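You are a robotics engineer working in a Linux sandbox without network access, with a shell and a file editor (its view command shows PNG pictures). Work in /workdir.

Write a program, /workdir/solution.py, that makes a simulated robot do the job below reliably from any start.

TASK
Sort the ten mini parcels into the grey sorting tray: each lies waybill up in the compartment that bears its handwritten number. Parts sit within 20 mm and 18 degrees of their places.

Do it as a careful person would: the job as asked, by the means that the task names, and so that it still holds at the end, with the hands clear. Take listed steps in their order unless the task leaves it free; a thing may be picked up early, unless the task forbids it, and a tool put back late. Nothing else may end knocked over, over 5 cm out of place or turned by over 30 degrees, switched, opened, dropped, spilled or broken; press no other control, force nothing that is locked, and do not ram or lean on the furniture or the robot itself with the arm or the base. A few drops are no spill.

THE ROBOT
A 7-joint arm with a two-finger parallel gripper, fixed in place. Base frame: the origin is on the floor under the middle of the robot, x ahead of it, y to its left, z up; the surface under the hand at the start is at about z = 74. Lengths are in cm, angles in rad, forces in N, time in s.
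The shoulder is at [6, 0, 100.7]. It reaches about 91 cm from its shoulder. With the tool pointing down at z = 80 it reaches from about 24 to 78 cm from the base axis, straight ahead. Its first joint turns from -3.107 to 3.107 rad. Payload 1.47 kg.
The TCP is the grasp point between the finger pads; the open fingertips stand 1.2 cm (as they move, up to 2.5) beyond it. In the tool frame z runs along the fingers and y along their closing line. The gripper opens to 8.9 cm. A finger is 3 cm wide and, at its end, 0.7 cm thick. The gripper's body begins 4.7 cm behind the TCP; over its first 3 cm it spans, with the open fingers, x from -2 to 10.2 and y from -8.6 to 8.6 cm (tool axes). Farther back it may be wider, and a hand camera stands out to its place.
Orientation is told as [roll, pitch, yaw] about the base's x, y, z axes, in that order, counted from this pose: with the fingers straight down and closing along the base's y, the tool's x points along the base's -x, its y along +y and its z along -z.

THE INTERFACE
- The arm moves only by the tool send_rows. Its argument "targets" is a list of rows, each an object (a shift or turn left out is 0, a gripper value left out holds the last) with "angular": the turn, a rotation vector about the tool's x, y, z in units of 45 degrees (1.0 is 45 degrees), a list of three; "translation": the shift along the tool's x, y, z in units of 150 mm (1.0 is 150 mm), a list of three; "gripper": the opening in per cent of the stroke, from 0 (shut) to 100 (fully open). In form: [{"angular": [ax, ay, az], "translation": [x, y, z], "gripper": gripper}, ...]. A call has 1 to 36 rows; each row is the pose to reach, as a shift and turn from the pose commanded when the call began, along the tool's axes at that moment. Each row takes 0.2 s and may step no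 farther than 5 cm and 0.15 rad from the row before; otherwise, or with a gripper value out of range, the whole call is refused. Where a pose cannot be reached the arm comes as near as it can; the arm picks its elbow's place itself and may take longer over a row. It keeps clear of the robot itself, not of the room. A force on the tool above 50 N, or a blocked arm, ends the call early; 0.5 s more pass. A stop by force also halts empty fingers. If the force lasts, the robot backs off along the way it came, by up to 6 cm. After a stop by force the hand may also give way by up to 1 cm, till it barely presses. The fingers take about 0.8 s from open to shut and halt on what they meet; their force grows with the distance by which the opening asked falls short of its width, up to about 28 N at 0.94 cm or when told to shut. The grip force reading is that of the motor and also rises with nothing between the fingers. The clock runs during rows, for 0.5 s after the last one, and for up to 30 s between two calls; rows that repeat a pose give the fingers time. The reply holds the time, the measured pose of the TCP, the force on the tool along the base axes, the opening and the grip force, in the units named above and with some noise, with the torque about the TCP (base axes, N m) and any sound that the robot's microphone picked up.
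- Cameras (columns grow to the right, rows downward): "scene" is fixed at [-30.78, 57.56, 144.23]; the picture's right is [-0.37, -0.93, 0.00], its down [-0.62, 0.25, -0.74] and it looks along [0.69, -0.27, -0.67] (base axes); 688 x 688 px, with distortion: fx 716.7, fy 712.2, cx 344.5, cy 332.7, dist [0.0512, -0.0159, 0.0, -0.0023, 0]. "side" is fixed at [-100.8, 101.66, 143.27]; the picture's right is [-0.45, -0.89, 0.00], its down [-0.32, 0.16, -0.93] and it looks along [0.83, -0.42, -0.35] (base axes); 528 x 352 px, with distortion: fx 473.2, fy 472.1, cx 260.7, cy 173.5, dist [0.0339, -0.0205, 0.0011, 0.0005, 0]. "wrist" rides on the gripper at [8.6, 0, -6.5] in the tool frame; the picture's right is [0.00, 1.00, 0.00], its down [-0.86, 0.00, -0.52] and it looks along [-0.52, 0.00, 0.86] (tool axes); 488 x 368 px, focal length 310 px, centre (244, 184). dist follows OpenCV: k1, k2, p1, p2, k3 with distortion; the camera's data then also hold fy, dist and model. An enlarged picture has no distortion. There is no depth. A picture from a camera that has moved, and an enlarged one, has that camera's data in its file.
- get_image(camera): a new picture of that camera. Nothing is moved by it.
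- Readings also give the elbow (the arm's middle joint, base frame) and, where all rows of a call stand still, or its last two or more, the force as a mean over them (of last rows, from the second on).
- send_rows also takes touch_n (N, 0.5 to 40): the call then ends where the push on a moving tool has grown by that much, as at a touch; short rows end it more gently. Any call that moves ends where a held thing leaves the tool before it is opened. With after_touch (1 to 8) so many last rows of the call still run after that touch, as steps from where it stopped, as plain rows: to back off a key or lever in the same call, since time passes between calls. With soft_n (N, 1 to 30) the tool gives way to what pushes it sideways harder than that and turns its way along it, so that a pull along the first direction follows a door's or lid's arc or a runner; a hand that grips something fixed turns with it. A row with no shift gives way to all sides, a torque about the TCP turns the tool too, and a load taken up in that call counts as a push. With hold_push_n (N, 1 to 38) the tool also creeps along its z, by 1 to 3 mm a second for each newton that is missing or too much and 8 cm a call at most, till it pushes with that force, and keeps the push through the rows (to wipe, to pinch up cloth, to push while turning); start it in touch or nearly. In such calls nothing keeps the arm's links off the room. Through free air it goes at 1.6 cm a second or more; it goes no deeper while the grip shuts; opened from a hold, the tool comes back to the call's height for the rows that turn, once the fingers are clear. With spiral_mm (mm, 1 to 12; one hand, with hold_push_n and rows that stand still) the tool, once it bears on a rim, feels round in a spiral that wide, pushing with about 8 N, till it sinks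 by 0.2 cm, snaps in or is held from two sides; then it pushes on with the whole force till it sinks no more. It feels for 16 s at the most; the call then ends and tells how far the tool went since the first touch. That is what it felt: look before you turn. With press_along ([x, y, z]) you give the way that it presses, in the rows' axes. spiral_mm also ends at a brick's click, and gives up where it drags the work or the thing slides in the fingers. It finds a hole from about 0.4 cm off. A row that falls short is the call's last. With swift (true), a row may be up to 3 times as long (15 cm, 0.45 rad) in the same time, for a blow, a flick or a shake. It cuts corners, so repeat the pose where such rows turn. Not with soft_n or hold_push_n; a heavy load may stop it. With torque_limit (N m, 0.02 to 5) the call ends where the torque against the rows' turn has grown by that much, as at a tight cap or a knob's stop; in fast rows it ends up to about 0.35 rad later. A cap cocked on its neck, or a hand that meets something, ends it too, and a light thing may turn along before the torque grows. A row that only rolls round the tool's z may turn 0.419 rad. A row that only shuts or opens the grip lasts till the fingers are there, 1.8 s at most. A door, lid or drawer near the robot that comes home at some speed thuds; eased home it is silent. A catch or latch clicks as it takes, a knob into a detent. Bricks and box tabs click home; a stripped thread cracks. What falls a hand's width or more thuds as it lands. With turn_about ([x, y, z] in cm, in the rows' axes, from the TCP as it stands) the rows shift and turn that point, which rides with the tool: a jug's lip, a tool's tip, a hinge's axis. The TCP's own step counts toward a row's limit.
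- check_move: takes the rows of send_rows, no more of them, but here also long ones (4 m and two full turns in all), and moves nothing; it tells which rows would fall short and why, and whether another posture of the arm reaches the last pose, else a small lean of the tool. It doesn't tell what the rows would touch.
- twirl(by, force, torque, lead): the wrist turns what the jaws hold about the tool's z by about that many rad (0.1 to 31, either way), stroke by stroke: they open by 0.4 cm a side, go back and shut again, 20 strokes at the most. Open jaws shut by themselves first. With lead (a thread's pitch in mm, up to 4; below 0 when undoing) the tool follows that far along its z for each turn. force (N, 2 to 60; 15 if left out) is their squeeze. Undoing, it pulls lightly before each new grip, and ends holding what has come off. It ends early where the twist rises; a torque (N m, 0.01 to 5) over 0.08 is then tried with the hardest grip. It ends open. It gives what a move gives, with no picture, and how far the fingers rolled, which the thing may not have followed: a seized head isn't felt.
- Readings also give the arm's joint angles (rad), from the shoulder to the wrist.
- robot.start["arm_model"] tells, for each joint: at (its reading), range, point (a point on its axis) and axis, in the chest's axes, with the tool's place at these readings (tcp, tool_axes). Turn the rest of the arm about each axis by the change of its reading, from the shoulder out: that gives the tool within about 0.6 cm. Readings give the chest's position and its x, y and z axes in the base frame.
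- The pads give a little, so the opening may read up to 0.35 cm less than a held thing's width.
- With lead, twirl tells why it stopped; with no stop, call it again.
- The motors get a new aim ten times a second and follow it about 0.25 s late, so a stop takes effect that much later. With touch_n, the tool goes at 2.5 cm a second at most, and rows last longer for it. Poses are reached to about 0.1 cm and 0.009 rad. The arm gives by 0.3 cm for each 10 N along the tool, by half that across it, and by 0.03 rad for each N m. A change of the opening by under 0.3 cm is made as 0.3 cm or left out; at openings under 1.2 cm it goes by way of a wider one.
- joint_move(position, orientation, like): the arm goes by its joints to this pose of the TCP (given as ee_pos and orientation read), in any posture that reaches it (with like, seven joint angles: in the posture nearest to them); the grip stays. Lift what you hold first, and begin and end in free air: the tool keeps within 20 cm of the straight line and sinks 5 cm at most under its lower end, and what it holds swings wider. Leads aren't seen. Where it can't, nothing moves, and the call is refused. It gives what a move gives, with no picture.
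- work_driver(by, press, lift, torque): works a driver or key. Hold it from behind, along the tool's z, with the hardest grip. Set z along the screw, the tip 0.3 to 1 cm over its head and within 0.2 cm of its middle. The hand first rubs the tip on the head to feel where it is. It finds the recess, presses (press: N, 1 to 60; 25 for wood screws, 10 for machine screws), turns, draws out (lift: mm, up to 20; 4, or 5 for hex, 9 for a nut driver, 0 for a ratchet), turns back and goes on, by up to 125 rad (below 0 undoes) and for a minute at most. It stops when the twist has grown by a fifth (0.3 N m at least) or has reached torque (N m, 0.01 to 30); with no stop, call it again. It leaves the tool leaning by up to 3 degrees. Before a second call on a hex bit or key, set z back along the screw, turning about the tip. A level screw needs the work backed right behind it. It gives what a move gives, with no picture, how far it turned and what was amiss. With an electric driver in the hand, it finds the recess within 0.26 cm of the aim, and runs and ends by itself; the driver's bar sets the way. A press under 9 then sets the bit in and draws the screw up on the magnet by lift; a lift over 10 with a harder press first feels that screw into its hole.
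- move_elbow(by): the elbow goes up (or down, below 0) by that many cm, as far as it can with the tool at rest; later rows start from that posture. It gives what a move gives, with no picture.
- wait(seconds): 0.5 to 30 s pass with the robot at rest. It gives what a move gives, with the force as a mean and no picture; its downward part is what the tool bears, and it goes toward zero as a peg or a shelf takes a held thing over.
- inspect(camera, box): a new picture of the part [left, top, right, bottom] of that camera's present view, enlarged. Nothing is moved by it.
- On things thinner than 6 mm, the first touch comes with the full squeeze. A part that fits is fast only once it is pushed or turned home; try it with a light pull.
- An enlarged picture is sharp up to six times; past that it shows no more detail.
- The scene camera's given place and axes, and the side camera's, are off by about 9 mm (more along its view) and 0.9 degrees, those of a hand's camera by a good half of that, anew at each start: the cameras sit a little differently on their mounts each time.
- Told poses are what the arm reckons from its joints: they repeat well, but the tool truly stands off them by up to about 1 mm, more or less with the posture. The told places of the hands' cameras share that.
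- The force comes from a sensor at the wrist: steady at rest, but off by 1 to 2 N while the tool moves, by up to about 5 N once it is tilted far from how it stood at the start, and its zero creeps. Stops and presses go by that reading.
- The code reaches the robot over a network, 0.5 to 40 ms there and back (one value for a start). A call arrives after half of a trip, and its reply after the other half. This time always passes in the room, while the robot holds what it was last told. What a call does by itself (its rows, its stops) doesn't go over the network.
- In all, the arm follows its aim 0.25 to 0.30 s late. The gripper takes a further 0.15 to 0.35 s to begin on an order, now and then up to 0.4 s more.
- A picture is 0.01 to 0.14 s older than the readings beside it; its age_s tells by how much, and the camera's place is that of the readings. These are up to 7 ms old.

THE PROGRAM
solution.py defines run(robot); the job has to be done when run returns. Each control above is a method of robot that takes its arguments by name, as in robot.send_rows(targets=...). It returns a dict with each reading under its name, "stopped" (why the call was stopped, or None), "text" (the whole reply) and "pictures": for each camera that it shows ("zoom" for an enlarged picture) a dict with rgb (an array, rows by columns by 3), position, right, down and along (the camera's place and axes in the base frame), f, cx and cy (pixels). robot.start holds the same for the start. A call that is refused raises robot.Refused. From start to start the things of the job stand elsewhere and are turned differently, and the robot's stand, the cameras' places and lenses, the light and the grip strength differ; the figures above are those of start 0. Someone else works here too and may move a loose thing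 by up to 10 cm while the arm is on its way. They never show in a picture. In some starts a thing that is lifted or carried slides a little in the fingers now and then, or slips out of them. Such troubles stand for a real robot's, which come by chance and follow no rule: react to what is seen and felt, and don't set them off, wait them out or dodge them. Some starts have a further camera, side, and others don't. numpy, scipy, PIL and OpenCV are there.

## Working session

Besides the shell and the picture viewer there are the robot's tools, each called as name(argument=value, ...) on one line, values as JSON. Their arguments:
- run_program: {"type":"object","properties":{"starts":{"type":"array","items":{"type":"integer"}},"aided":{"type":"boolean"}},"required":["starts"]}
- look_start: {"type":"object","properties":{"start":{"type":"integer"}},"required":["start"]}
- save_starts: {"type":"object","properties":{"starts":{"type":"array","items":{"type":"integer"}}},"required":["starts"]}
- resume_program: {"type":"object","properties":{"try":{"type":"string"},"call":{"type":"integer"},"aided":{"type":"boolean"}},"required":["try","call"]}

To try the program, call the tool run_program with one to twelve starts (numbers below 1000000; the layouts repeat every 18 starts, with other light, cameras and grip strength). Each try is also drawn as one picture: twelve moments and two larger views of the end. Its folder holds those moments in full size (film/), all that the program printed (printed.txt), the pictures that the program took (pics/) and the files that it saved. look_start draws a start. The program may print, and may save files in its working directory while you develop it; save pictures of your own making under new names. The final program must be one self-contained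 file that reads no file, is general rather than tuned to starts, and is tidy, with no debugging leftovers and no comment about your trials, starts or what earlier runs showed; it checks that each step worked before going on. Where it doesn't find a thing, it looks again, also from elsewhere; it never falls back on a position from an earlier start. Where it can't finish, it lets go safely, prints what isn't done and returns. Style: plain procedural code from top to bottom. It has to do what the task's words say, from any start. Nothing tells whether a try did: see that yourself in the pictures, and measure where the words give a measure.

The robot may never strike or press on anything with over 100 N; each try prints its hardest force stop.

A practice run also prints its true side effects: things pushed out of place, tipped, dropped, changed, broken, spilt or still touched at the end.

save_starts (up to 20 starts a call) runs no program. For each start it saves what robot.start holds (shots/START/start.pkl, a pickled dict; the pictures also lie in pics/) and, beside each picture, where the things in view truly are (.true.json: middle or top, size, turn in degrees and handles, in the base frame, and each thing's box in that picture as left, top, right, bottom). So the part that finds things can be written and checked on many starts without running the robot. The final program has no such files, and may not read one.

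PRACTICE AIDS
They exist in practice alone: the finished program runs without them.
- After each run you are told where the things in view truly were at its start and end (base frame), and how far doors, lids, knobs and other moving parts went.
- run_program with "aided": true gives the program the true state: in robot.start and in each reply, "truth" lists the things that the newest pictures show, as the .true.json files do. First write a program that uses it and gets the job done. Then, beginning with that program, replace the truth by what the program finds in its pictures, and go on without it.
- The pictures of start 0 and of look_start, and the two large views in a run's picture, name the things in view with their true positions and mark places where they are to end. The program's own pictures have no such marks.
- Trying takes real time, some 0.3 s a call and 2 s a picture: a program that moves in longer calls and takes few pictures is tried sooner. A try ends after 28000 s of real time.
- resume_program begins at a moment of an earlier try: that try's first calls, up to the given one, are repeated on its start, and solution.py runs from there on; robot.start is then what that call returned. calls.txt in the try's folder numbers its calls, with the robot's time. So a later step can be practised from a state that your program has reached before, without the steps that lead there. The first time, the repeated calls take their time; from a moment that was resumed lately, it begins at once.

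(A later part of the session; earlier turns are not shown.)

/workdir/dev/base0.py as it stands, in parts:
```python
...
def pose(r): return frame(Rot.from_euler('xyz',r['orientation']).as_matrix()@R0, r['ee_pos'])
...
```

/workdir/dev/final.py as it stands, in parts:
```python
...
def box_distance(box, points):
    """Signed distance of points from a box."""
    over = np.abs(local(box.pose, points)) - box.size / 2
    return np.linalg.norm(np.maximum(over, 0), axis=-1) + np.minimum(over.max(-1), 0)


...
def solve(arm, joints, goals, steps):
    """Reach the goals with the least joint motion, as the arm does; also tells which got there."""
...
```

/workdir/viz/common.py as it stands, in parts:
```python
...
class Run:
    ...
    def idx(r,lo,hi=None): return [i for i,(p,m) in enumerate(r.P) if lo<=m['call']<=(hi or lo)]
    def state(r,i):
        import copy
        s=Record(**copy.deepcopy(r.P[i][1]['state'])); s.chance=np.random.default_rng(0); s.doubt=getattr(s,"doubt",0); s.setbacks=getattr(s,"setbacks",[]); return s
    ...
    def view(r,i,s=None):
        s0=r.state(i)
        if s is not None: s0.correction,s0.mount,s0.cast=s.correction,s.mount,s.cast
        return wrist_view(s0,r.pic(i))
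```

View /workdir/viz/a.png

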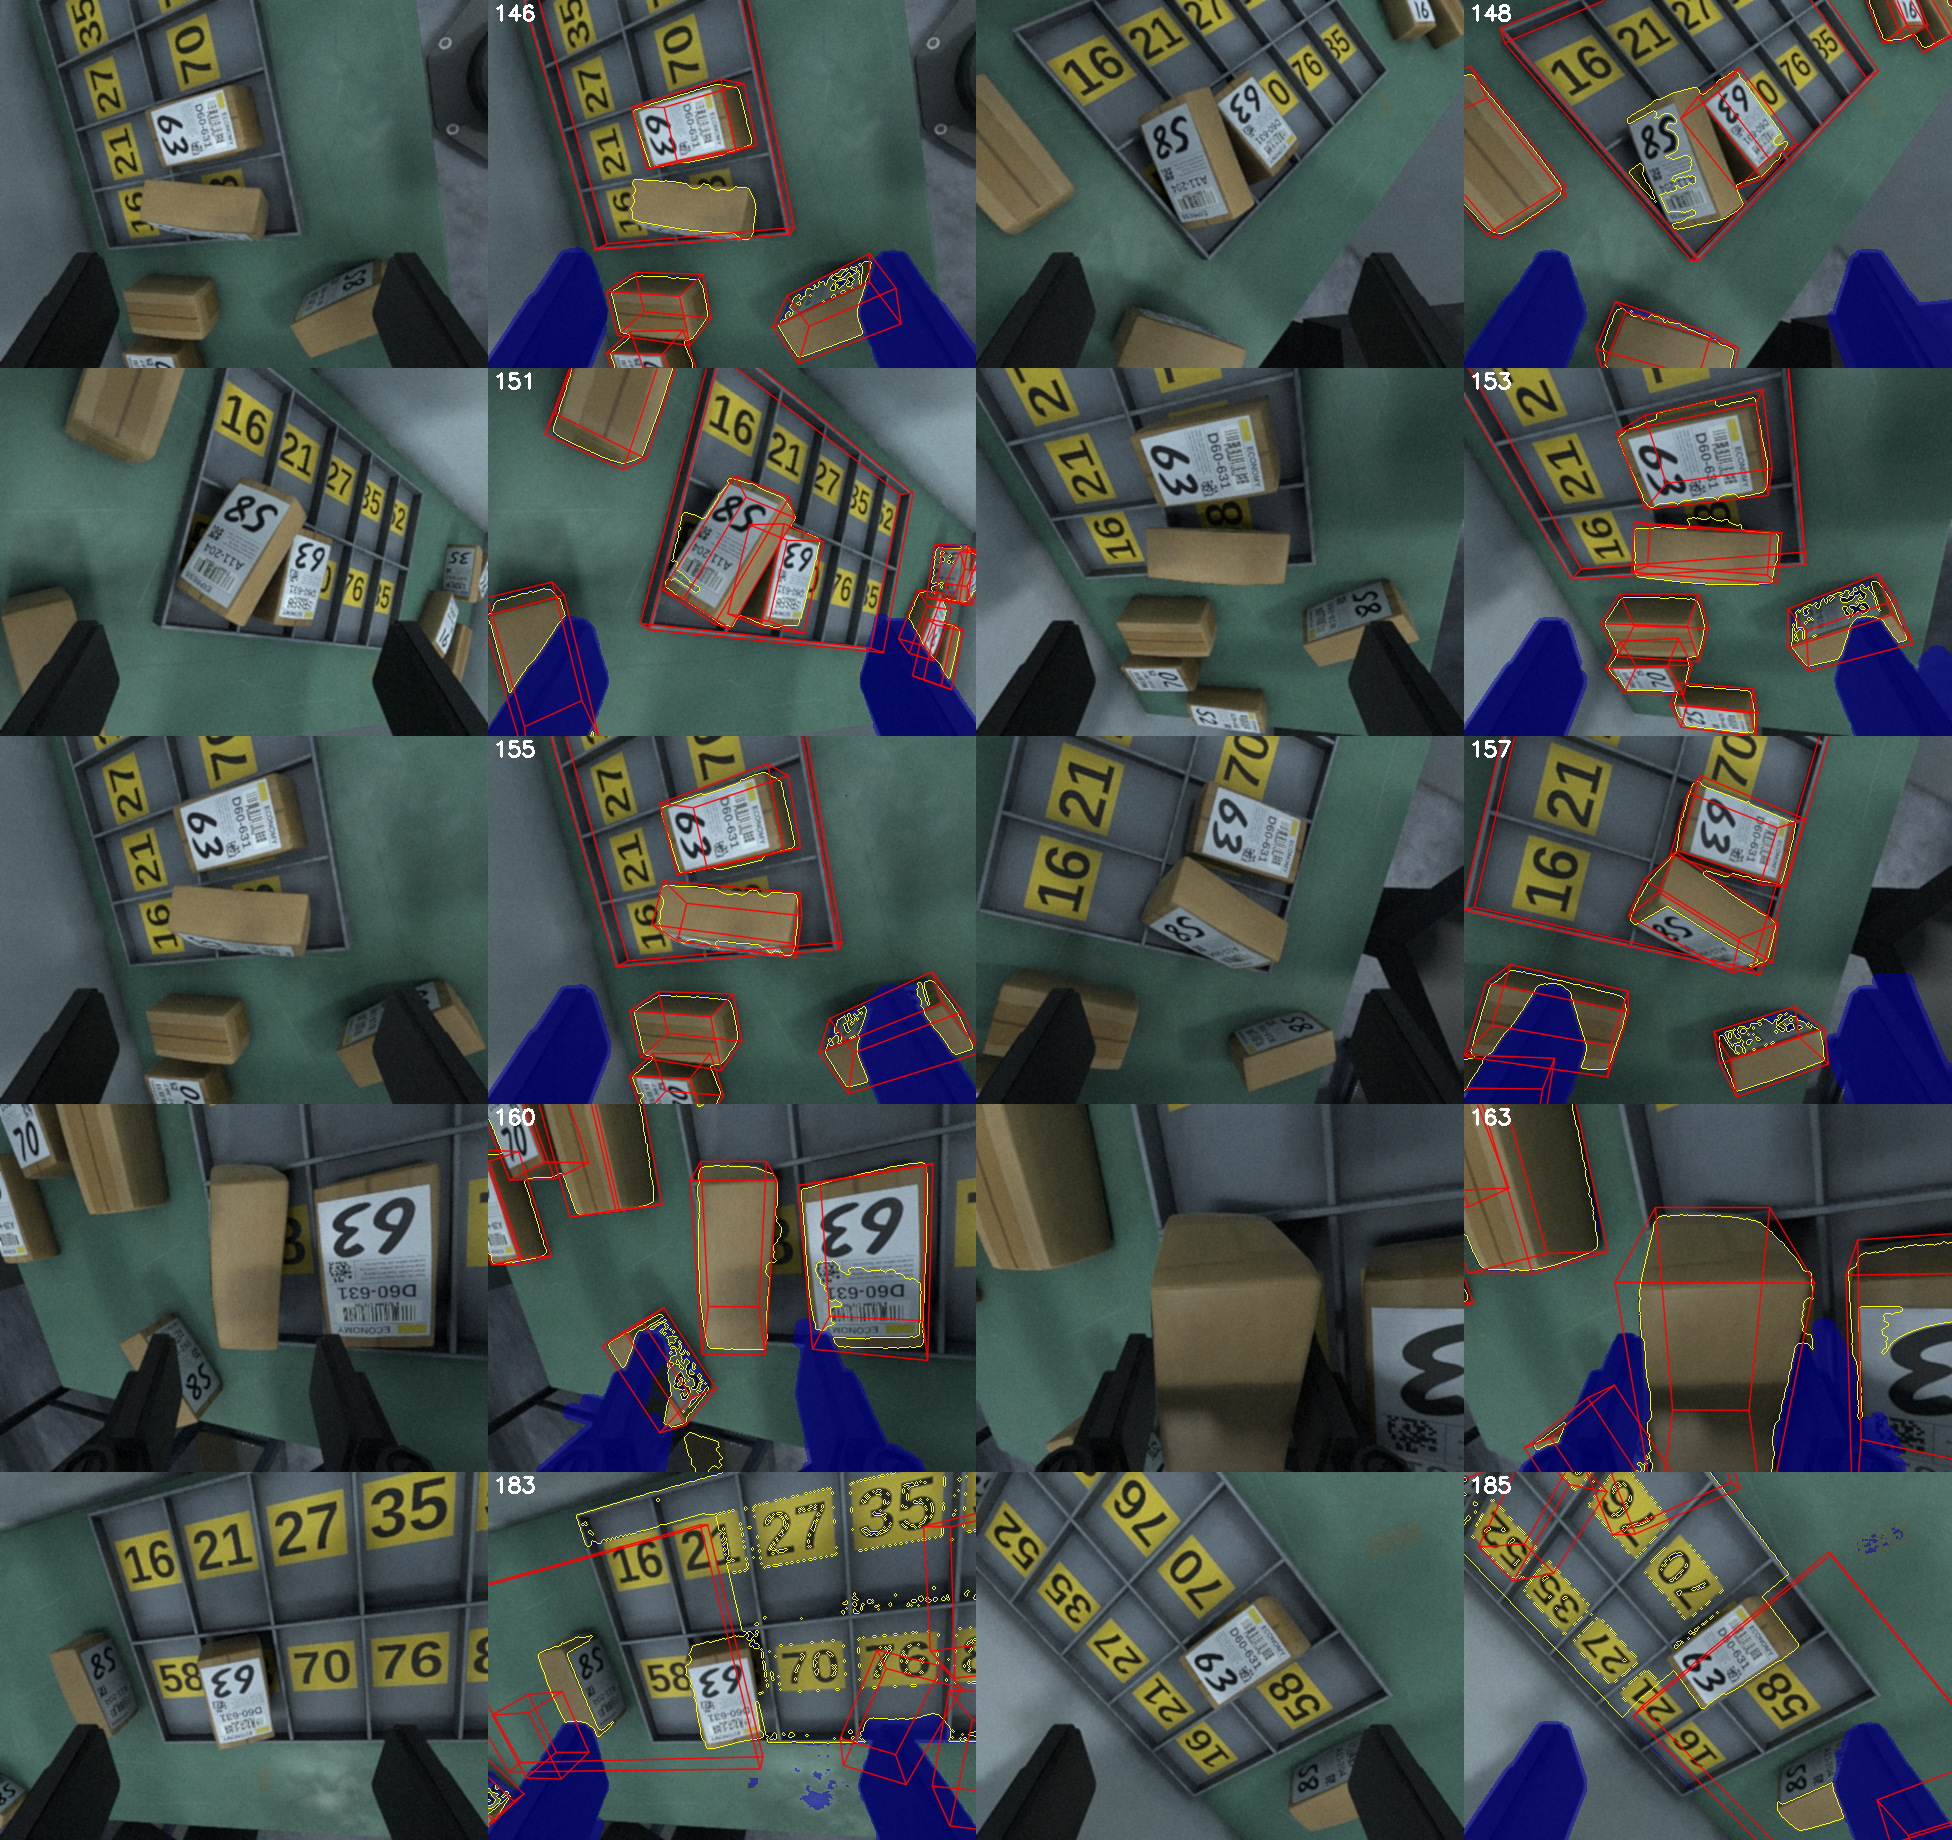

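```bash
cd /workdir && sed -n '/c9[0-9]\] STUDY/,/c123\]/p' runs/015_start7/log.txt | cut -c1-300 | tail -22; grep -h "lowered" runs/009*/log.txt runs/012*/log.txt | awk '{print $(NF-12),$0}' >/dev/null; grep -h "lowered True" runs/009*/log.txt runs/012*/log.txt runs/015*/log.txt | sed 's/.*dz //' | awk '{print $1}' | sort -n | awk '{a[NR]=$1} END{for(i=1;i<=5;i++)printf "%s ",a[i]; print "..",NR; for(i=NR-25;i<=NR;i++)printf "%s ",a[i]}'; grep -c "lowered False" runs/009*/log.txt runs/012*/log.txt | grep -v ":0"; grep -h "hold shift" runs/009*/log.txt runs/012*/log.txt runs/015*/log.txt| sed 's/.*hold shift//' | tr -d '[]' | sort -k3 -n | tail -8
```

```text
[  139 c94] STUDY #? tb(-29.9,0.8) z4.83 up[ 1.  0. -0.] size[9.65 5.29 4.51] n 10
[  149 c103]   refit 3 views good 192 share 0.91 moved 0.24 0.05 [9.49 5.25 4.51]
[  149 c103] study -> #? tb(-30.0,1.0) z4.75 up[ 1. -0. -0.] size[9.49 5.25 4.51] misfit None
[  151 c103]   plan 0.1s grasps 157 goals 160 tray False -> grasp [-53.   0.  50.] 3.4 open 7.5 cost -1.7 goal [-26.48   4.52   3.46] up [0. 0. 1.] hand [-84.  -0. -40.] level 3.0
[  157 c108]   refit 1 views good 66 share 0.94 moved 0.07 0.00 [9.49 5.25 4.51]
[  163 c111]   refit 1 views good 25 share 0.86 moved 0.01 0.01 [9.49 5.25 4.51]
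[  165 c113]   squeeze True steps 1 gap 5.29 of 5.25 asked 5.07 F 7.8
[  174 c117]   follow stopped stopped in row 3: the force on the tool changed by as much as was asked; the commanded pose now lies on the row's line, as far along as the tool got {'step': 0.45, 'touch_n': 5} off 2.54 0.01 [ 1.09  0.83 -0.35  1.4  -0.27  1.42 -0.79]
[  176 c118]   squeeze True steps 1 gap 5.24 of 5.29 asked 4.76 F 15.2
[  177 c119]   lowered False dz 3.43 no touch F 15.0 [ 1.09  0.83 -0.35  1.4  -0.27  1.42 -0.78]
[  177 c119]   plan 0.2s grasps 1 goals 160 tray False -> grasp [-84.  -0. -40.] 3.4 open 7.5 cost -1.7 goal [26.02 -9.48  3.46] up [0. 0. 1.] hand [-144.   -0.  -40.] level 6.3
[  189 c122]   follow stopped stopped in row 10: the force on the tool changed by as much as was asked; the commanded pose now lies on the row's line, as far along as the tool got {'step': 0.45, 'touch_n': 5} off 2.02 0.01 [ 0.44  0.57 -0.78  2.06 -0.19  1.08 -0.84]
[  191 c123]   lowered False dz 6.18 no touch F 14.9 [ 0.47  0.5  -0.81  2.04 -0.24  1.17 -0.84]
-0.64 -0.54 -0.53 -0.49 -0.46 .. 420
0.37 0.37 0.37 0.38 0.38 0.38 0.39 0.39 0.40 0.41 0.43 0.45 0.46 0.47 0.47 0.49 0.51 0.54 0.55 0.56 0.56 0.56 0.62 0.68 0.74 0.80 runs/009_start3/log.txt:7
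 -0.22 -0.03  0.83 turn  2.2 -4.9 -0.7 gap 5.08 fit 57 0.68
 -0.04 -0.04  0.95 turn -1.1  1.  -0.1 gap 5.49 fit 83 0.85
 -0.25 -0.01  1.01 turn -1.2  0.8 -0.1 gap 3.89 fit 22 0.37
 0.08 0.03 1.04 turn 0.7 0.1 0.5 gap 5.47 fit 67 0.69
 -0.26  0.03  1.32 turn  1.4 -0.3  0.9 gap 5.56 fit 78 0.67
 -0.28  0.02  1.48 turn 0.4 0.8 0.3 gap 5.45 fit 90 0.82
 -0.31 -0.01  1.74 turn  0.3  0.2 -0.5 gap 5.29 fit 64 0.60
 -0.1  -0.02  3.07 turn -0.3  1.3 -1.5 gap 5.12 fit 108 0.89
```

```bash
cd /workdir && cat > viz/drops.py <<'E'
exec(open('/workdir/viz/common.py').read())
import re
cases=[]
for name in sys.argv[1:]:
    r=Run(name); lines=open(r.d+'/log.txt').read().split('\n')
    for n,l in enumerate(lines):
        if 'slipped out' in l:
            c=int(re.search(r'c(\d+)\]',l).group(1))
            before=[i for i,(p,m) in enumerate(r.P) if m['call']<c][-1]; after=r.idx(c,c+11)[:3]
            if len(after)<3: continue
            s0,s1=r.state(before),r.state(after[0])
            gone=[p for p in s0.parcels if not any(np.allclose(p.pose,q.pose) for q in s1.parcels)]
            if len(gone)!=1: print(name,c,'gone',len(gone)); continue
            v=[r.view(i) for i in after]
            A=sum(np.eye(3)-np.outer(x.pose[:3,2],x.pose[:3,2]) for x in v); b=sum((np.eye(3)-np.outer(x.pose[:3,2],x.pose[:3,2]))@x.pose[:3,3] for x in v)
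            spot=np.linalg.solve(A,b)
            nxt=[i for i in r.idx(c+9,c+26) if i>after[-1] and r.P[i][0]['f']<400][:4]
            cases.append((name,c,vars(s1),vars(gone[0]),spot,[vars(x) for x in v],[vars(r.view(i)) for i in nxt]))
            p=gone[0]; print(name,c,round(float(box_distance(s1.tray,spot)),1),p.size,None if p.paper is None else (p.paper.size,p.paper.pose[:3,3]))
pickle.dump(cases,open('/workdir/viz/drops.pkl','wb'))
E
python3 viz/drops.py 015_start7 015_start13 015_start2 015_start4 015_start10 015_start15 012_start7 012_start8 012_start12 012_start9; ls -la viz/drops.pkl
```

```text
015_start7 142 0.1 [9.49 5.25 4.51] None
015_start7 223 0.2 [9.56 5.17 4.84] (array([8.02, 4.61, 0.01]), array([0.03, 0.08, 2.42]))
015_start7 268 0.2 [8.95 5.52 4.73] (array([7.21, 4.82, 0.01]), array([0.03, 0.05, 2.36]))
015_start7 504 0.1 [9.4  5.49 3.35] (array([4.65, 7.57, 0.01]), array([0.09, 0.05, 1.67]))
015_start13 170 0.1 [10.24  5.62  3.63] (array([4.86, 8.62, 0.01]), array([0.12, 0.01, 1.81]))
015_start13 301 0.1 [9.45 5.54 3.25] (array([4.66, 7.66, 0.01]), array([-0.05, -0.04,  1.63]))
015_start13 338 0.1 [9.42 5.17 3.38] (array([4.57, 7.69, 0.01]), array([-0.11, -0.23,  1.69]))
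015_start13 449 0.1 [10.03  5.08  3.81] (array([8.45, 4.32, 0.01]), array([ 0.09, -0.05,  1.9 ]))
015_start2 377 0.2 [10.81  5.79  3.03] (array([9.  , 4.95, 0.01]), array([-0.04, -0.01,  1.52]))
015_start2 535 0.2 [9.39 5.5  3.19] (array([4.69, 7.68, 0.01]), array([ 0.01, -0.04,  1.59]))
015_start4 101 0.0 [10.18  5.45  3.96] (array([4.8 , 8.55, 0.01]), array([ 0.07, -0.  ,  1.98]))
015_start4 248 0.1 [8.89 5.51 4.8 ] (array([7.25, 4.77, 0.01]), array([-0.1 , -0.01,  2.4 ]))
015_start4 506 -0.0 [10.34  5.11  4.43] (array([4.52, 8.7 , 0.01]), array([0.03, 0.01, 2.22]))
015_start4 534 -0.0 [10.54  5.26  2.83] None
015_start4 680 -0.0 [8.99 4.96 3.58] (array([4.2 , 7.43, 0.01]), array([ 0.16, -0.05,  1.79]))
015_start10 140 0.2 [10.17  5.45  3.78] (array([4.84, 8.55, 0.01]), array([0.09, 0.01, 1.89]))
015_start10 179 0.2 [10.18  5.12  3.81] None
015_start10 576 0.1 [10.7   5.67  3.2 ] (array([4.88, 8.98, 0.01]), array([ 0.01, -0.  ,  1.6 ]))
015_start10 690 0.1 [10.18  5.46  3.9 ] (array([8.5 , 4.77, 0.01]), array([ 0.16, -0.01,  1.95]))
015_start10 780 0.1 [9.97 4.93 3.93] (array([4.28, 8.35, 0.01]), array([0.01, 0.  , 1.97]))
015_start10 812 0.2 [9.03 4.41 2.9 ] None
015_start10 842 0.3 [10.1   5.51  3.77] None
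015_start15 313 0.1 [9.37 5.48 3.39] (array([4.65, 7.65, 0.01]), array([-0.01, -0.04,  1.69]))
015_start15 403 0.7 [9.68 5.3  4.5 ] (array([7.94, 4.64, 0.01]), array([-0.04,  0.02,  2.25]))
015_start15 644 0.2 [9.71 5.28 4.52] (array([4.62, 8.  , 0.01]), array([ 0.08, -0.02,  2.26]))
012_start7 142 0.1 [9.63 5.23 4.62] (array([4.6 , 7.95, 0.01]), array([0.11, 0.02, 2.31]))
012_start7 180 0.1 [10.23  5.56  3.75] (array([4.83, 8.56, 0.01]), array([ 0.08, -0.01,  1.87]))
012_start7 343 13.1 [10.49  5.13  4.29] None
012_start7 406 12.4 [9.97 4.97 3.9 ] None
012_start8 62 0.1 [9.9  5.37 3.83] (array([4.78, 8.12, 0.01]), array([ 0.04, -0.  ,  1.91]))
012_start8 266 21.4 [10.74  5.58  3.35] (array([4.93, 8.98, 0.01]), array([ 0.01, -0.05,  1.68]))
012_start12 165 8.2 [9.71 5.28 4.51] (array([7.95, 4.65, 0.01]), array([0.11, 0.01, 2.26]))
012_start12 195 0.1 [10.72  5.78  3.18] (array([8.97, 4.92, 0.01]), array([-0.08,  0.  ,  1.59]))
012_start9 349 13.0 [10.06  4.91  3.69] None
-rw-r--r-- 1 agent agent 444936499 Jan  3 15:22 viz/drops.pkl
```

```bash
cd /workdir; wc -l dev/p*.py; cat dev/p1_head.py; cat dev/p4_see.py
```

```text
   96 dev/p1_head.py
  144 dev/p2_arm.py
  110 dev/p3_move.py
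  284 dev/p4_see.py
  171 dev/p5_read.py
  253 dev/p6_find.py
  318 dev/p7_plan.py
  392 dev/p8_act.py
   26 dev/probe.py
 1794 total
"""Sort ten mini parcels into the tray: waybill up, each on its handwritten number.

Lengths are in cm, angles in rad. A pose is a 4 x 4 matrix in the base frame. A box has a
pose (of its middle) and a size; a parcel's x is its length and its z leaves the waybill.
All that is known of the robot and the room is kept in one record, s.
"""
import contextlib
import itertools
from types import SimpleNamespace as Record

import cv2
import numpy as np
from scipy import interpolate, ndimage, optimize
from scipy.spatial.transform import Rotation

TABLE_Z = 74.0                            # nominal; measured on the tray's foot
TRAY_SIZE = np.array([36.3, 24.1, 1.9])
TRAY_SHEET = 0.3                          # thickness of its floor and walls
COLUMNS, ROWS = 5, 2
PARCEL_COUNT = 10
SMALLEST, LARGEST = np.array([8.2, 4.5, 3.0]), np.array([11.2, 6.0, 5.1])
ROUNDING = 0.15                           # a parcel's edges lie this far inside its faces
STROKE = 8.9
CAMERA_MAST = np.array([-12.0, 12.0])     # on the robot's own stand
UP = np.array([0.0, 0.0, 1.0])
TOOL_DOWN = np.diag([-1.0, 1.0, -1.0])
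CORNERS = np.array(list(itertools.product((-0.5, 0.5), repeat=3)))


class Trouble(Exception):
    """A step did not work out; the text tells which."""


# ---------------------------------------------------------------- geometry

def frame(axes=np.eye(3), origin=(0, 0, 0)):
    axes, origin = np.asarray(axes, float), np.asarray(origin, float)
    pose = np.zeros(np.broadcast_shapes(axes.shape[:-2], origin.shape[:-1]) + (4, 4))
    pose[..., :3, :3], pose[..., :3, 3], pose[..., 3, 3] = axes, origin, 1
    return pose


def turn(vector):
    return Rotation.from_rotvec(vector).as_matrix()


def nudge(step):
    """The pose for a shift and a rotation vector, given as six numbers."""
    return frame(turn(step[3:6]), step[:3])


def raised(pose, height):
    return frame(origin=height * UP) @ pose


def placed(pose, points):
    return points @ np.swapaxes(pose[..., :3, :3], -1, -2) + pose[..., None, :3, 3]


def local(pose, points):
    return (points - pose[:3, 3]) @ pose[:3, :3]


def unit(vector):
    return vector / np.maximum(np.linalg.norm(vector, axis=-1, keepdims=True), 1e-9)


def wrapped(angle):
    return (angle + np.pi) % (2 * np.pi) - np.pi


def make_box(pose, size):
    return Record(pose=np.array(pose, float), size=np.array(size, float))


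def corners(box):
    return placed(box.pose, CORNERS * box.size)


def half_height(poses, size):
    """How far boxes in these poses reach below their middles."""
    return (np.abs(poses[..., 2, :3]) * size).sum(-1) / 2


def box_distance(box, points):
    """Signed distance of points from a box."""
    over = np.abs(local(box.pose, points)) - box.size / 2
    return np.linalg.norm(np.maximum(over, 0), axis=-1) + np.minimum(over.max(-1), 0)


def apart(a, b):
    """Distance and angle between two poses."""
    return (np.linalg.norm(a[:3, 3] - b[:3, 3]),
            Rotation.from_matrix(a[:3, :3].T @ b[:3, :3]).magnitude())


# ---------------------------------------------------------------- pictures

def camera_pose(picture):
    axes = np.transpose([picture["right"], picture["down"], picture["along"]])
    return frame(Rotation.from_matrix(axes).as_matrix(), picture["position"])


def chroma(rgb):
    """Logarithms of red over green, of blue over green, and of green."""
    red, green, blue = cv2.split(np.log(cv2.GaussianBlur(rgb.astype(np.float32), (0, 0), 0.8) + 4))
    return red - green, blue - green, green


def colour_cast(picture):
    """A camera's cast and brightness, from the green of the table; None if that isn't in view."""
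    red, blue, light = chroma(picture["rgb"])
    table = (red + blue < -0.28) & (red < -0.12)
    if table.mean() < 0.02:
        return None
    return np.median([red[table], blue[table], light[table]], axis=1) - [-0.27, -0.14, 0]


def grown(mask, pixels):
    """The mask grown by so many pixels, or shrunk if they are below zero."""
    disc = cv2.getStructuringElement(cv2.MORPH_ELLIPSE, (2 * int(abs(pixels)) + 1,) * 2)
    return (cv2.dilate if pixels > 0 else cv2.erode)(mask.astype(np.uint8), disc) > 0


def make_view(picture, cast):
    """A picture with its camera and its pixels sorted by colour."""
    red, blue, light = (layer - shift for layer, shift in zip(chroma(picture["rgb"]), cast))
    view = Record(pose=camera_pose(picture), rgb=picture["rgb"], dist=picture.get("dist"),
                  f=np.array([picture["f"], picture.get("fy", picture["f"])]),
                  centre=np.array([picture["cx"], picture["cy"]]) - 0.5)
    view.green = (red + blue < -0.24) & (red < -0.12) & (light > -1.3)
    view.yellow = (blue < -0.68) & (light > -0.6)
    view.warm = (red - blue > 0.22) & ~view.green
    view.card = view.warm & (red > 0) & ~grown(view.yellow, 3 + picture["f"] / 300)
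    view.grey = (red + blue > -0.16) & ~view.warm
    view.white = view.grey & (light > 0.42)
    view.dark = ~view.green & ~view.warm & (light < -0.5)
    view.hidden = np.zeros(light.shape, bool)
    return view


def project(view, points):
    """Pixel places of points."""
    seen = local(view.pose, points)
    flat = seen[..., :2] / np.maximum(seen[..., 2:], 0.5)
    if view.dist is not None:
        square = np.minimum((flat ** 2).sum(-1, keepdims=True), 1)
        flat = flat * (1 + view.dist[0] * square + view.dist[1] * square ** 2)
    return flat * view.f + view.centre


def sample(image, pixels, outside=0):
    """Values of an image at a sheet of pixel places."""
    return cv2.remap(image.astype(np.float32), pixels.astype(np.float32), None, cv2.INTER_LINEAR,
                     borderValue=(outside,) * 3)


def silhouette(view, box, margin=0.0):
    """The pixels that a box covers, grown by a margin."""
    spots = placed(box.pose, np.vstack([CORNERS * [k, 1, 1] for k in np.linspace(0.1, 1, 6)])
                   * (box.size + 2 * margin))
    spots = spots[local(view.pose, spots)[:, 2] > 0.5]
    mask = np.zeros(view.hidden.shape, np.uint8)
    if len(spots) > 2:
        hull = cv2.convexHull(np.round(project(view, spots) * 8).astype(np.int32))
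        cv2.fillConvexPoly(mask, hull, 1, shift=3)
    return mask > 0


def wrist_view(s, picture):
    """A view of the hand's camera, with the fingers masked."""
    view = make_view(picture, s.cast)
    view.pose = view.pose @ s.correction
    view.tool = view.pose @ np.linalg.inv(s.mount)
    for side in (-1, 1):
        middle = [0, side * (s.gap / 2 + 0.75), fingertip(s.gap) - 2.6]
        finger = make_box(view.tool @ frame(origin=middle), [3, 1.5, 5.2])
        view.hidden |= silhouette(view, finger, 0.15 + 0.35 * s.doubt) & view.dark
    view.hidden = grown(grown(grown(view.hidden, 2), -5), 7)
    return view


def snapshot(s):
    return wrist_view(s, s.robot.get_image(camera="wrist")["pictures"]["wrist"])


def close_up(s, view, box):
    """An enlarged view of a box that the hand's camera has in view."""
    pixels, limit = project(view, corners(box)), np.array(view.hidden.shape[::-1])
    low = np.clip(pixels.min(0) - 8, 0, limit - 40)
    high = np.clip(pixels.max(0) + 8, low + 40, limit)
    reply = s.robot.inspect(camera="wrist", box=[int(v) for v in (*low, *high)])
    return wrist_view(s, reply["pictures"]["zoom"])


def tray_marks(s, view):
    """+1 where a pixel shows the tray, -1 where it shows the table, else 0."""
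    parcel = grown(ndimage.binary_fill_holes(grown(view.card, 1)), 2) & ~grown(view.yellow, 6)
    tray = ~view.green & silhouette(view, s.table, -0.4)
    return (tray.astype(np.float32) - view.green) * ~(parcel | view.hidden)


def parcel_marks(s, view):
    """+1 where a pixel shows a parcel, -1 where it shows something else, else 0."""
    bare = silhouette(view, s.table, -0.6) & ~silhouette(view, s.tray, 0.6)
    whites, _ = ndimage.label(view.white)
    beside_card = np.bincount(whites[grown(view.card, 3)], minlength=whites.max() + 1) > 20
    parcel = view.card | (view.white & beside_card[whites])
    parcel = ndimage.binary_fill_holes(grown(grown(parcel, 2), -2)) & ~view.green
    parcel |= bare & (view.grey | view.warm)
    parcel = grown(grown(parcel & ~view.hidden, -1), 1)
    other = ~parcel & ~view.hidden & (view.green | ~bare)
    return parcel.astype(np.float32) - other


def paper_marks(view):
    """+1 where a pixel may show a waybill, -1 where it shows cardboard, else 0."""
    return ((~view.warm & ~view.green).astype(np.float32) - view.warm) * ~view.hidden


# ---------------------------------------------------------------- finding boxes in pictures

def ray_hits(poses, sizes, eyes, rays):
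    """How far along each ray each box is met (boxes by rays); infinite where it is missed."""
    near, far = -np.inf, np.inf
    for axis in range(3):
        way = poses[:, :3, axis].astype(np.float32)
        start = (way * poses[:, :3, 3]).sum(1, keepdims=True).astype(np.float32) - way @ eyes.T
        speed = 1 / (way @ rays.T + 1e-9)
        middle, half = start * speed, np.abs(speed) * (sizes[:, axis, None] / 2).astype(np.float32)
        near, far = np.maximum(near, middle - half), np.minimum(far, middle + half)
    return np.where((near < far) & (far > 0), near, np.inf)


def outline(view, box, screens):
    """Points of a box's outline that no screen hides, and the way outward there in the picture."""
    eye = local(box.pose, view.pose[:3, 3])
    shares, ways = [], []
    for axis, (a, b) in enumerate([(1, 2), (0, 2), (0, 1)]):
        for side_a, side_b in itertools.product((-1, 1), repeat=2):
            faces = side_a * eye[a] > box.size[a] / 2, side_b * eye[b] > box.size[b] / 2
            if faces[0] != faces[1] and box.size[axis] > 1:
                edge = np.zeros((int(min(2 * box.size[axis], 40)), 3))
                edge[:, axis] = np.linspace(-0.42, 0.42, len(edge))
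                edge[:, a], edge[:, b] = side_a / 2, side_b / 2
                shares.append(edge)
                ways += [box.pose[:3, axis]] * len(edge)
    if not shares:
        return np.zeros((0, 3)), np.zeros((0, 2))
    points = placed(box.pose, np.vstack(shares) * box.size)
    pixels = project(view, points)
    along = project(view, points + 0.1 * np.array(ways)) - pixels
    normals = unit(along[:, ::-1] * [1, -1])
    normals *= np.sign((normals * (pixels - project(view, box.pose[:3, 3]))).sum(1))[:, None]
    keep = ((pixels > 3) & (pixels < np.array(view.hidden.shape[::-1]) - 4)).all(1)
    keep &= (local(view.pose, points)[:, 2] > 2) & (sample(view.hidden, pixels[None])[0] == 0)
    if screens:
        hits = ray_hits(np.array([b.pose for b in screens]), np.array([b.size for b in screens]),
                        view.pose[None, :3, 3], points - view.pose[:3, 3])
        keep &= hits.min(0) > 0.99
    return points[keep], normals[keep]


def match_outline(view, marks, box, screens, reach, band):
    """Pair points of a box's outline with the nearest border in the marks, within reach.

    The marks have to hold for a band on either side of the border."""
    points, normals = outline(view, box, screens)
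    if not len(points):
        return Record(points=points, normals=normals, pixels=normals, scale=np.zeros(0), tried=0)
    pixels, scale = project(view, points), view.f[0] / local(view.pose, points)[:, 2]
    band, span = int(np.clip(band * np.median(scale), 2, 10)), int(reach * np.median(scale)) + 2
    steps = np.arange(-span - band - 1, span + band + 2)
    profile = sample(marks, pixels[:, None] + steps[:, None] * normals[:, None])
    sums = np.cumsum(profile, 1)
    at = np.arange(band + 1, len(steps) - band - 1)
    inside = (sums[:, at - 1] - sums[:, at - band - 1]) / band
    outside = (sums[:, at + band] - sums[:, at]) / band
    valid = (inside > 0.55) & (outside < -0.55)
    best = np.argmax(valid * 9 + inside - outside - 0.6 * np.abs(steps[at]) / span, 1)
    rows = np.arange(len(best))
    fine = np.clip(((inside + outside)[rows, best] * band + profile[rows, at[best]]) / 2, -1, 1)
    pixels = pixels + (steps[at[best]] + fine)[:, None] * normals
    found = valid[rows, best]
    return Record(points=points[found], normals=normals[found], pixels=pixels[found],
                  scale=scale[found], tried=len(found))


def fit_box(box, sights, spread, screens=(), floor=None, axes=np.eye(3), reach=1.2):
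    """Fit a box to outlines in pictures; tells the box and how much of the outlines was found.

    sights: (view, marks, part); part gives, for the box, the box whose outline the marks show.
    spread: how far the shift and turn (along the given axes) and the size may change and, with
    six more numbers, the camera on its mount. With floor, the box rests at that height."""
    spread, anchor = np.array(spread, float), frame(axes, box.pose[:3, 3])
    state = np.zeros(len(spread))

    def changed(state):
        moved = make_box(anchor @ nudge(state) @ np.linalg.inv(anchor) @ box.pose, box.size + state[6:9])
        lens = nudge(state[9:]) if len(state) > 9 else np.eye(4)
        return moved, lens, [(Record(**{**vars(view), "pose": view.pose @ lens}), marks, part(moved))
                             for view, marks, part in sights]

    def misses(state):
        moved, _, seen = changed(state)
        gaps = [((project(view, placed(part.pose, pair.shares * part.size)) - pair.pixels)
                 * pair.normals).sum(1) / pair.scale for (view, _, part), pair in zip(seen, pairs)]
        lowest = moved.pose[2, 3] - half_height(moved.pose, moved.size)
        return np.concatenate(gaps + [[0 if floor is None else lowest - floor]])

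    for span in np.geomspace(reach, 0.3, 6):
        pairs = []
        for view, marks, part in changed(state)[2]:
            pair = match_outline(view, marks, part, screens, span, 0.3 if part.size[2] > 0.1 else 0.12)
            pair.shares = local(part.pose, pair.points) / part.size
            pairs.append(pair)
        miss = misses(state)
        slope = np.transpose([misses(state + 1e-4 * way) - miss for way in np.eye(len(state))]) / 1e-4
        for _ in range(3):
            weight = np.r_[1 / (1 + (miss[:-1] / (0.35 * span)) ** 2) / 0.25 ** 2, 1e4]
            state -= np.linalg.solve((slope.T * weight) @ slope + np.diag(spread ** -2),
                                     slope.T @ (weight * miss) + state / spread ** 2)
            miss = misses(state)
    moved, lens, _ = changed(state)
    good = int((np.abs(miss[:-1]) < 0.2).sum())
    return Record(box=moved, lens=lens, good=good, share=good / max(sum(p.tried for p in pairs), 1))


def whole(box):
    return box


def edges(parcel):
    return make_box(parcel.pose, parcel.size - 2 * ROUNDING)


def weighted_rays(views, marks, spot, radius, pitch):
    """Rays through a grid of pixels round a spot in each view, and the mark that each meets."""
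    eyes, rays, weights = [], [], []
    line = np.arange(-radius, radius + pitch / 2, pitch)
    grid = np.stack(np.meshgrid(line, line), -1)
    grid = grid[np.linalg.norm(grid, axis=-1) <= radius]
    for view, mark in zip(views, marks):
        ahead = spot - view.pose[:3, 3]
        across = unit(np.cross(ahead, view.pose[:3, 1]))
        points = spot + grid @ np.array([across, np.cross(unit(ahead), across)])
        weight = sample(mark, project(view, points)[None])[0]
        used = np.abs(weight) > 0.5
        rays.append(points[used] - view.pose[:3, 3])
        eyes.append(np.tile(view.pose[:3, 3], (used.sum(), 1)))
        weights.append(weight[used])
    return [np.concatenate(part).astype(np.float32) for part in (eyes, rays, weights)]


def search_box(rays, build, first, spread, rounds=14, count=120):
    """The box that covers the most marked rays, by a narrowing random search.

    build turns rows of numbers into poses, sizes and penalties; first holds the rows to try first."""
    rng = np.random.default_rng(0)
    eyes, ways, weights = rays
    rows, kept, kept_scores = first, first[:0], np.zeros(0)
    for k in range(rounds):
        poses, sizes, penalty = build(rows)
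        scores = np.isfinite(ray_hits(poses, sizes, eyes, ways)) @ weights - penalty
        rows, scores = np.vstack([kept, rows]), np.r_[kept_scores, scores]
        order = np.argsort(-scores)[:max(3, 16 - k)]
        kept, kept_scores = rows[order], scores[order]
        noise = rng.normal(0, 0.87 ** k, (count, len(spread))) * (rng.random((count, len(spread))) < 0.6)
        rows = kept[rng.integers(len(kept), size=count)] + noise * spread
    poses, sizes, _ = build(kept[:1])
    return make_box(poses[0], sizes[0]), kept_scores[0]


def table_grid(s, height, pitch=0.5):
    """A sheet of points over the table top."""
    x, y = (np.arange(-side / 2, side / 2, pitch) for side in s.table.size[:2])
    z = [s.table.size[2] / 2 + height]
    return placed(s.table.pose, np.stack(np.meshgrid(x, y, z, indexing="ij"), -1)[:, :, 0])
```

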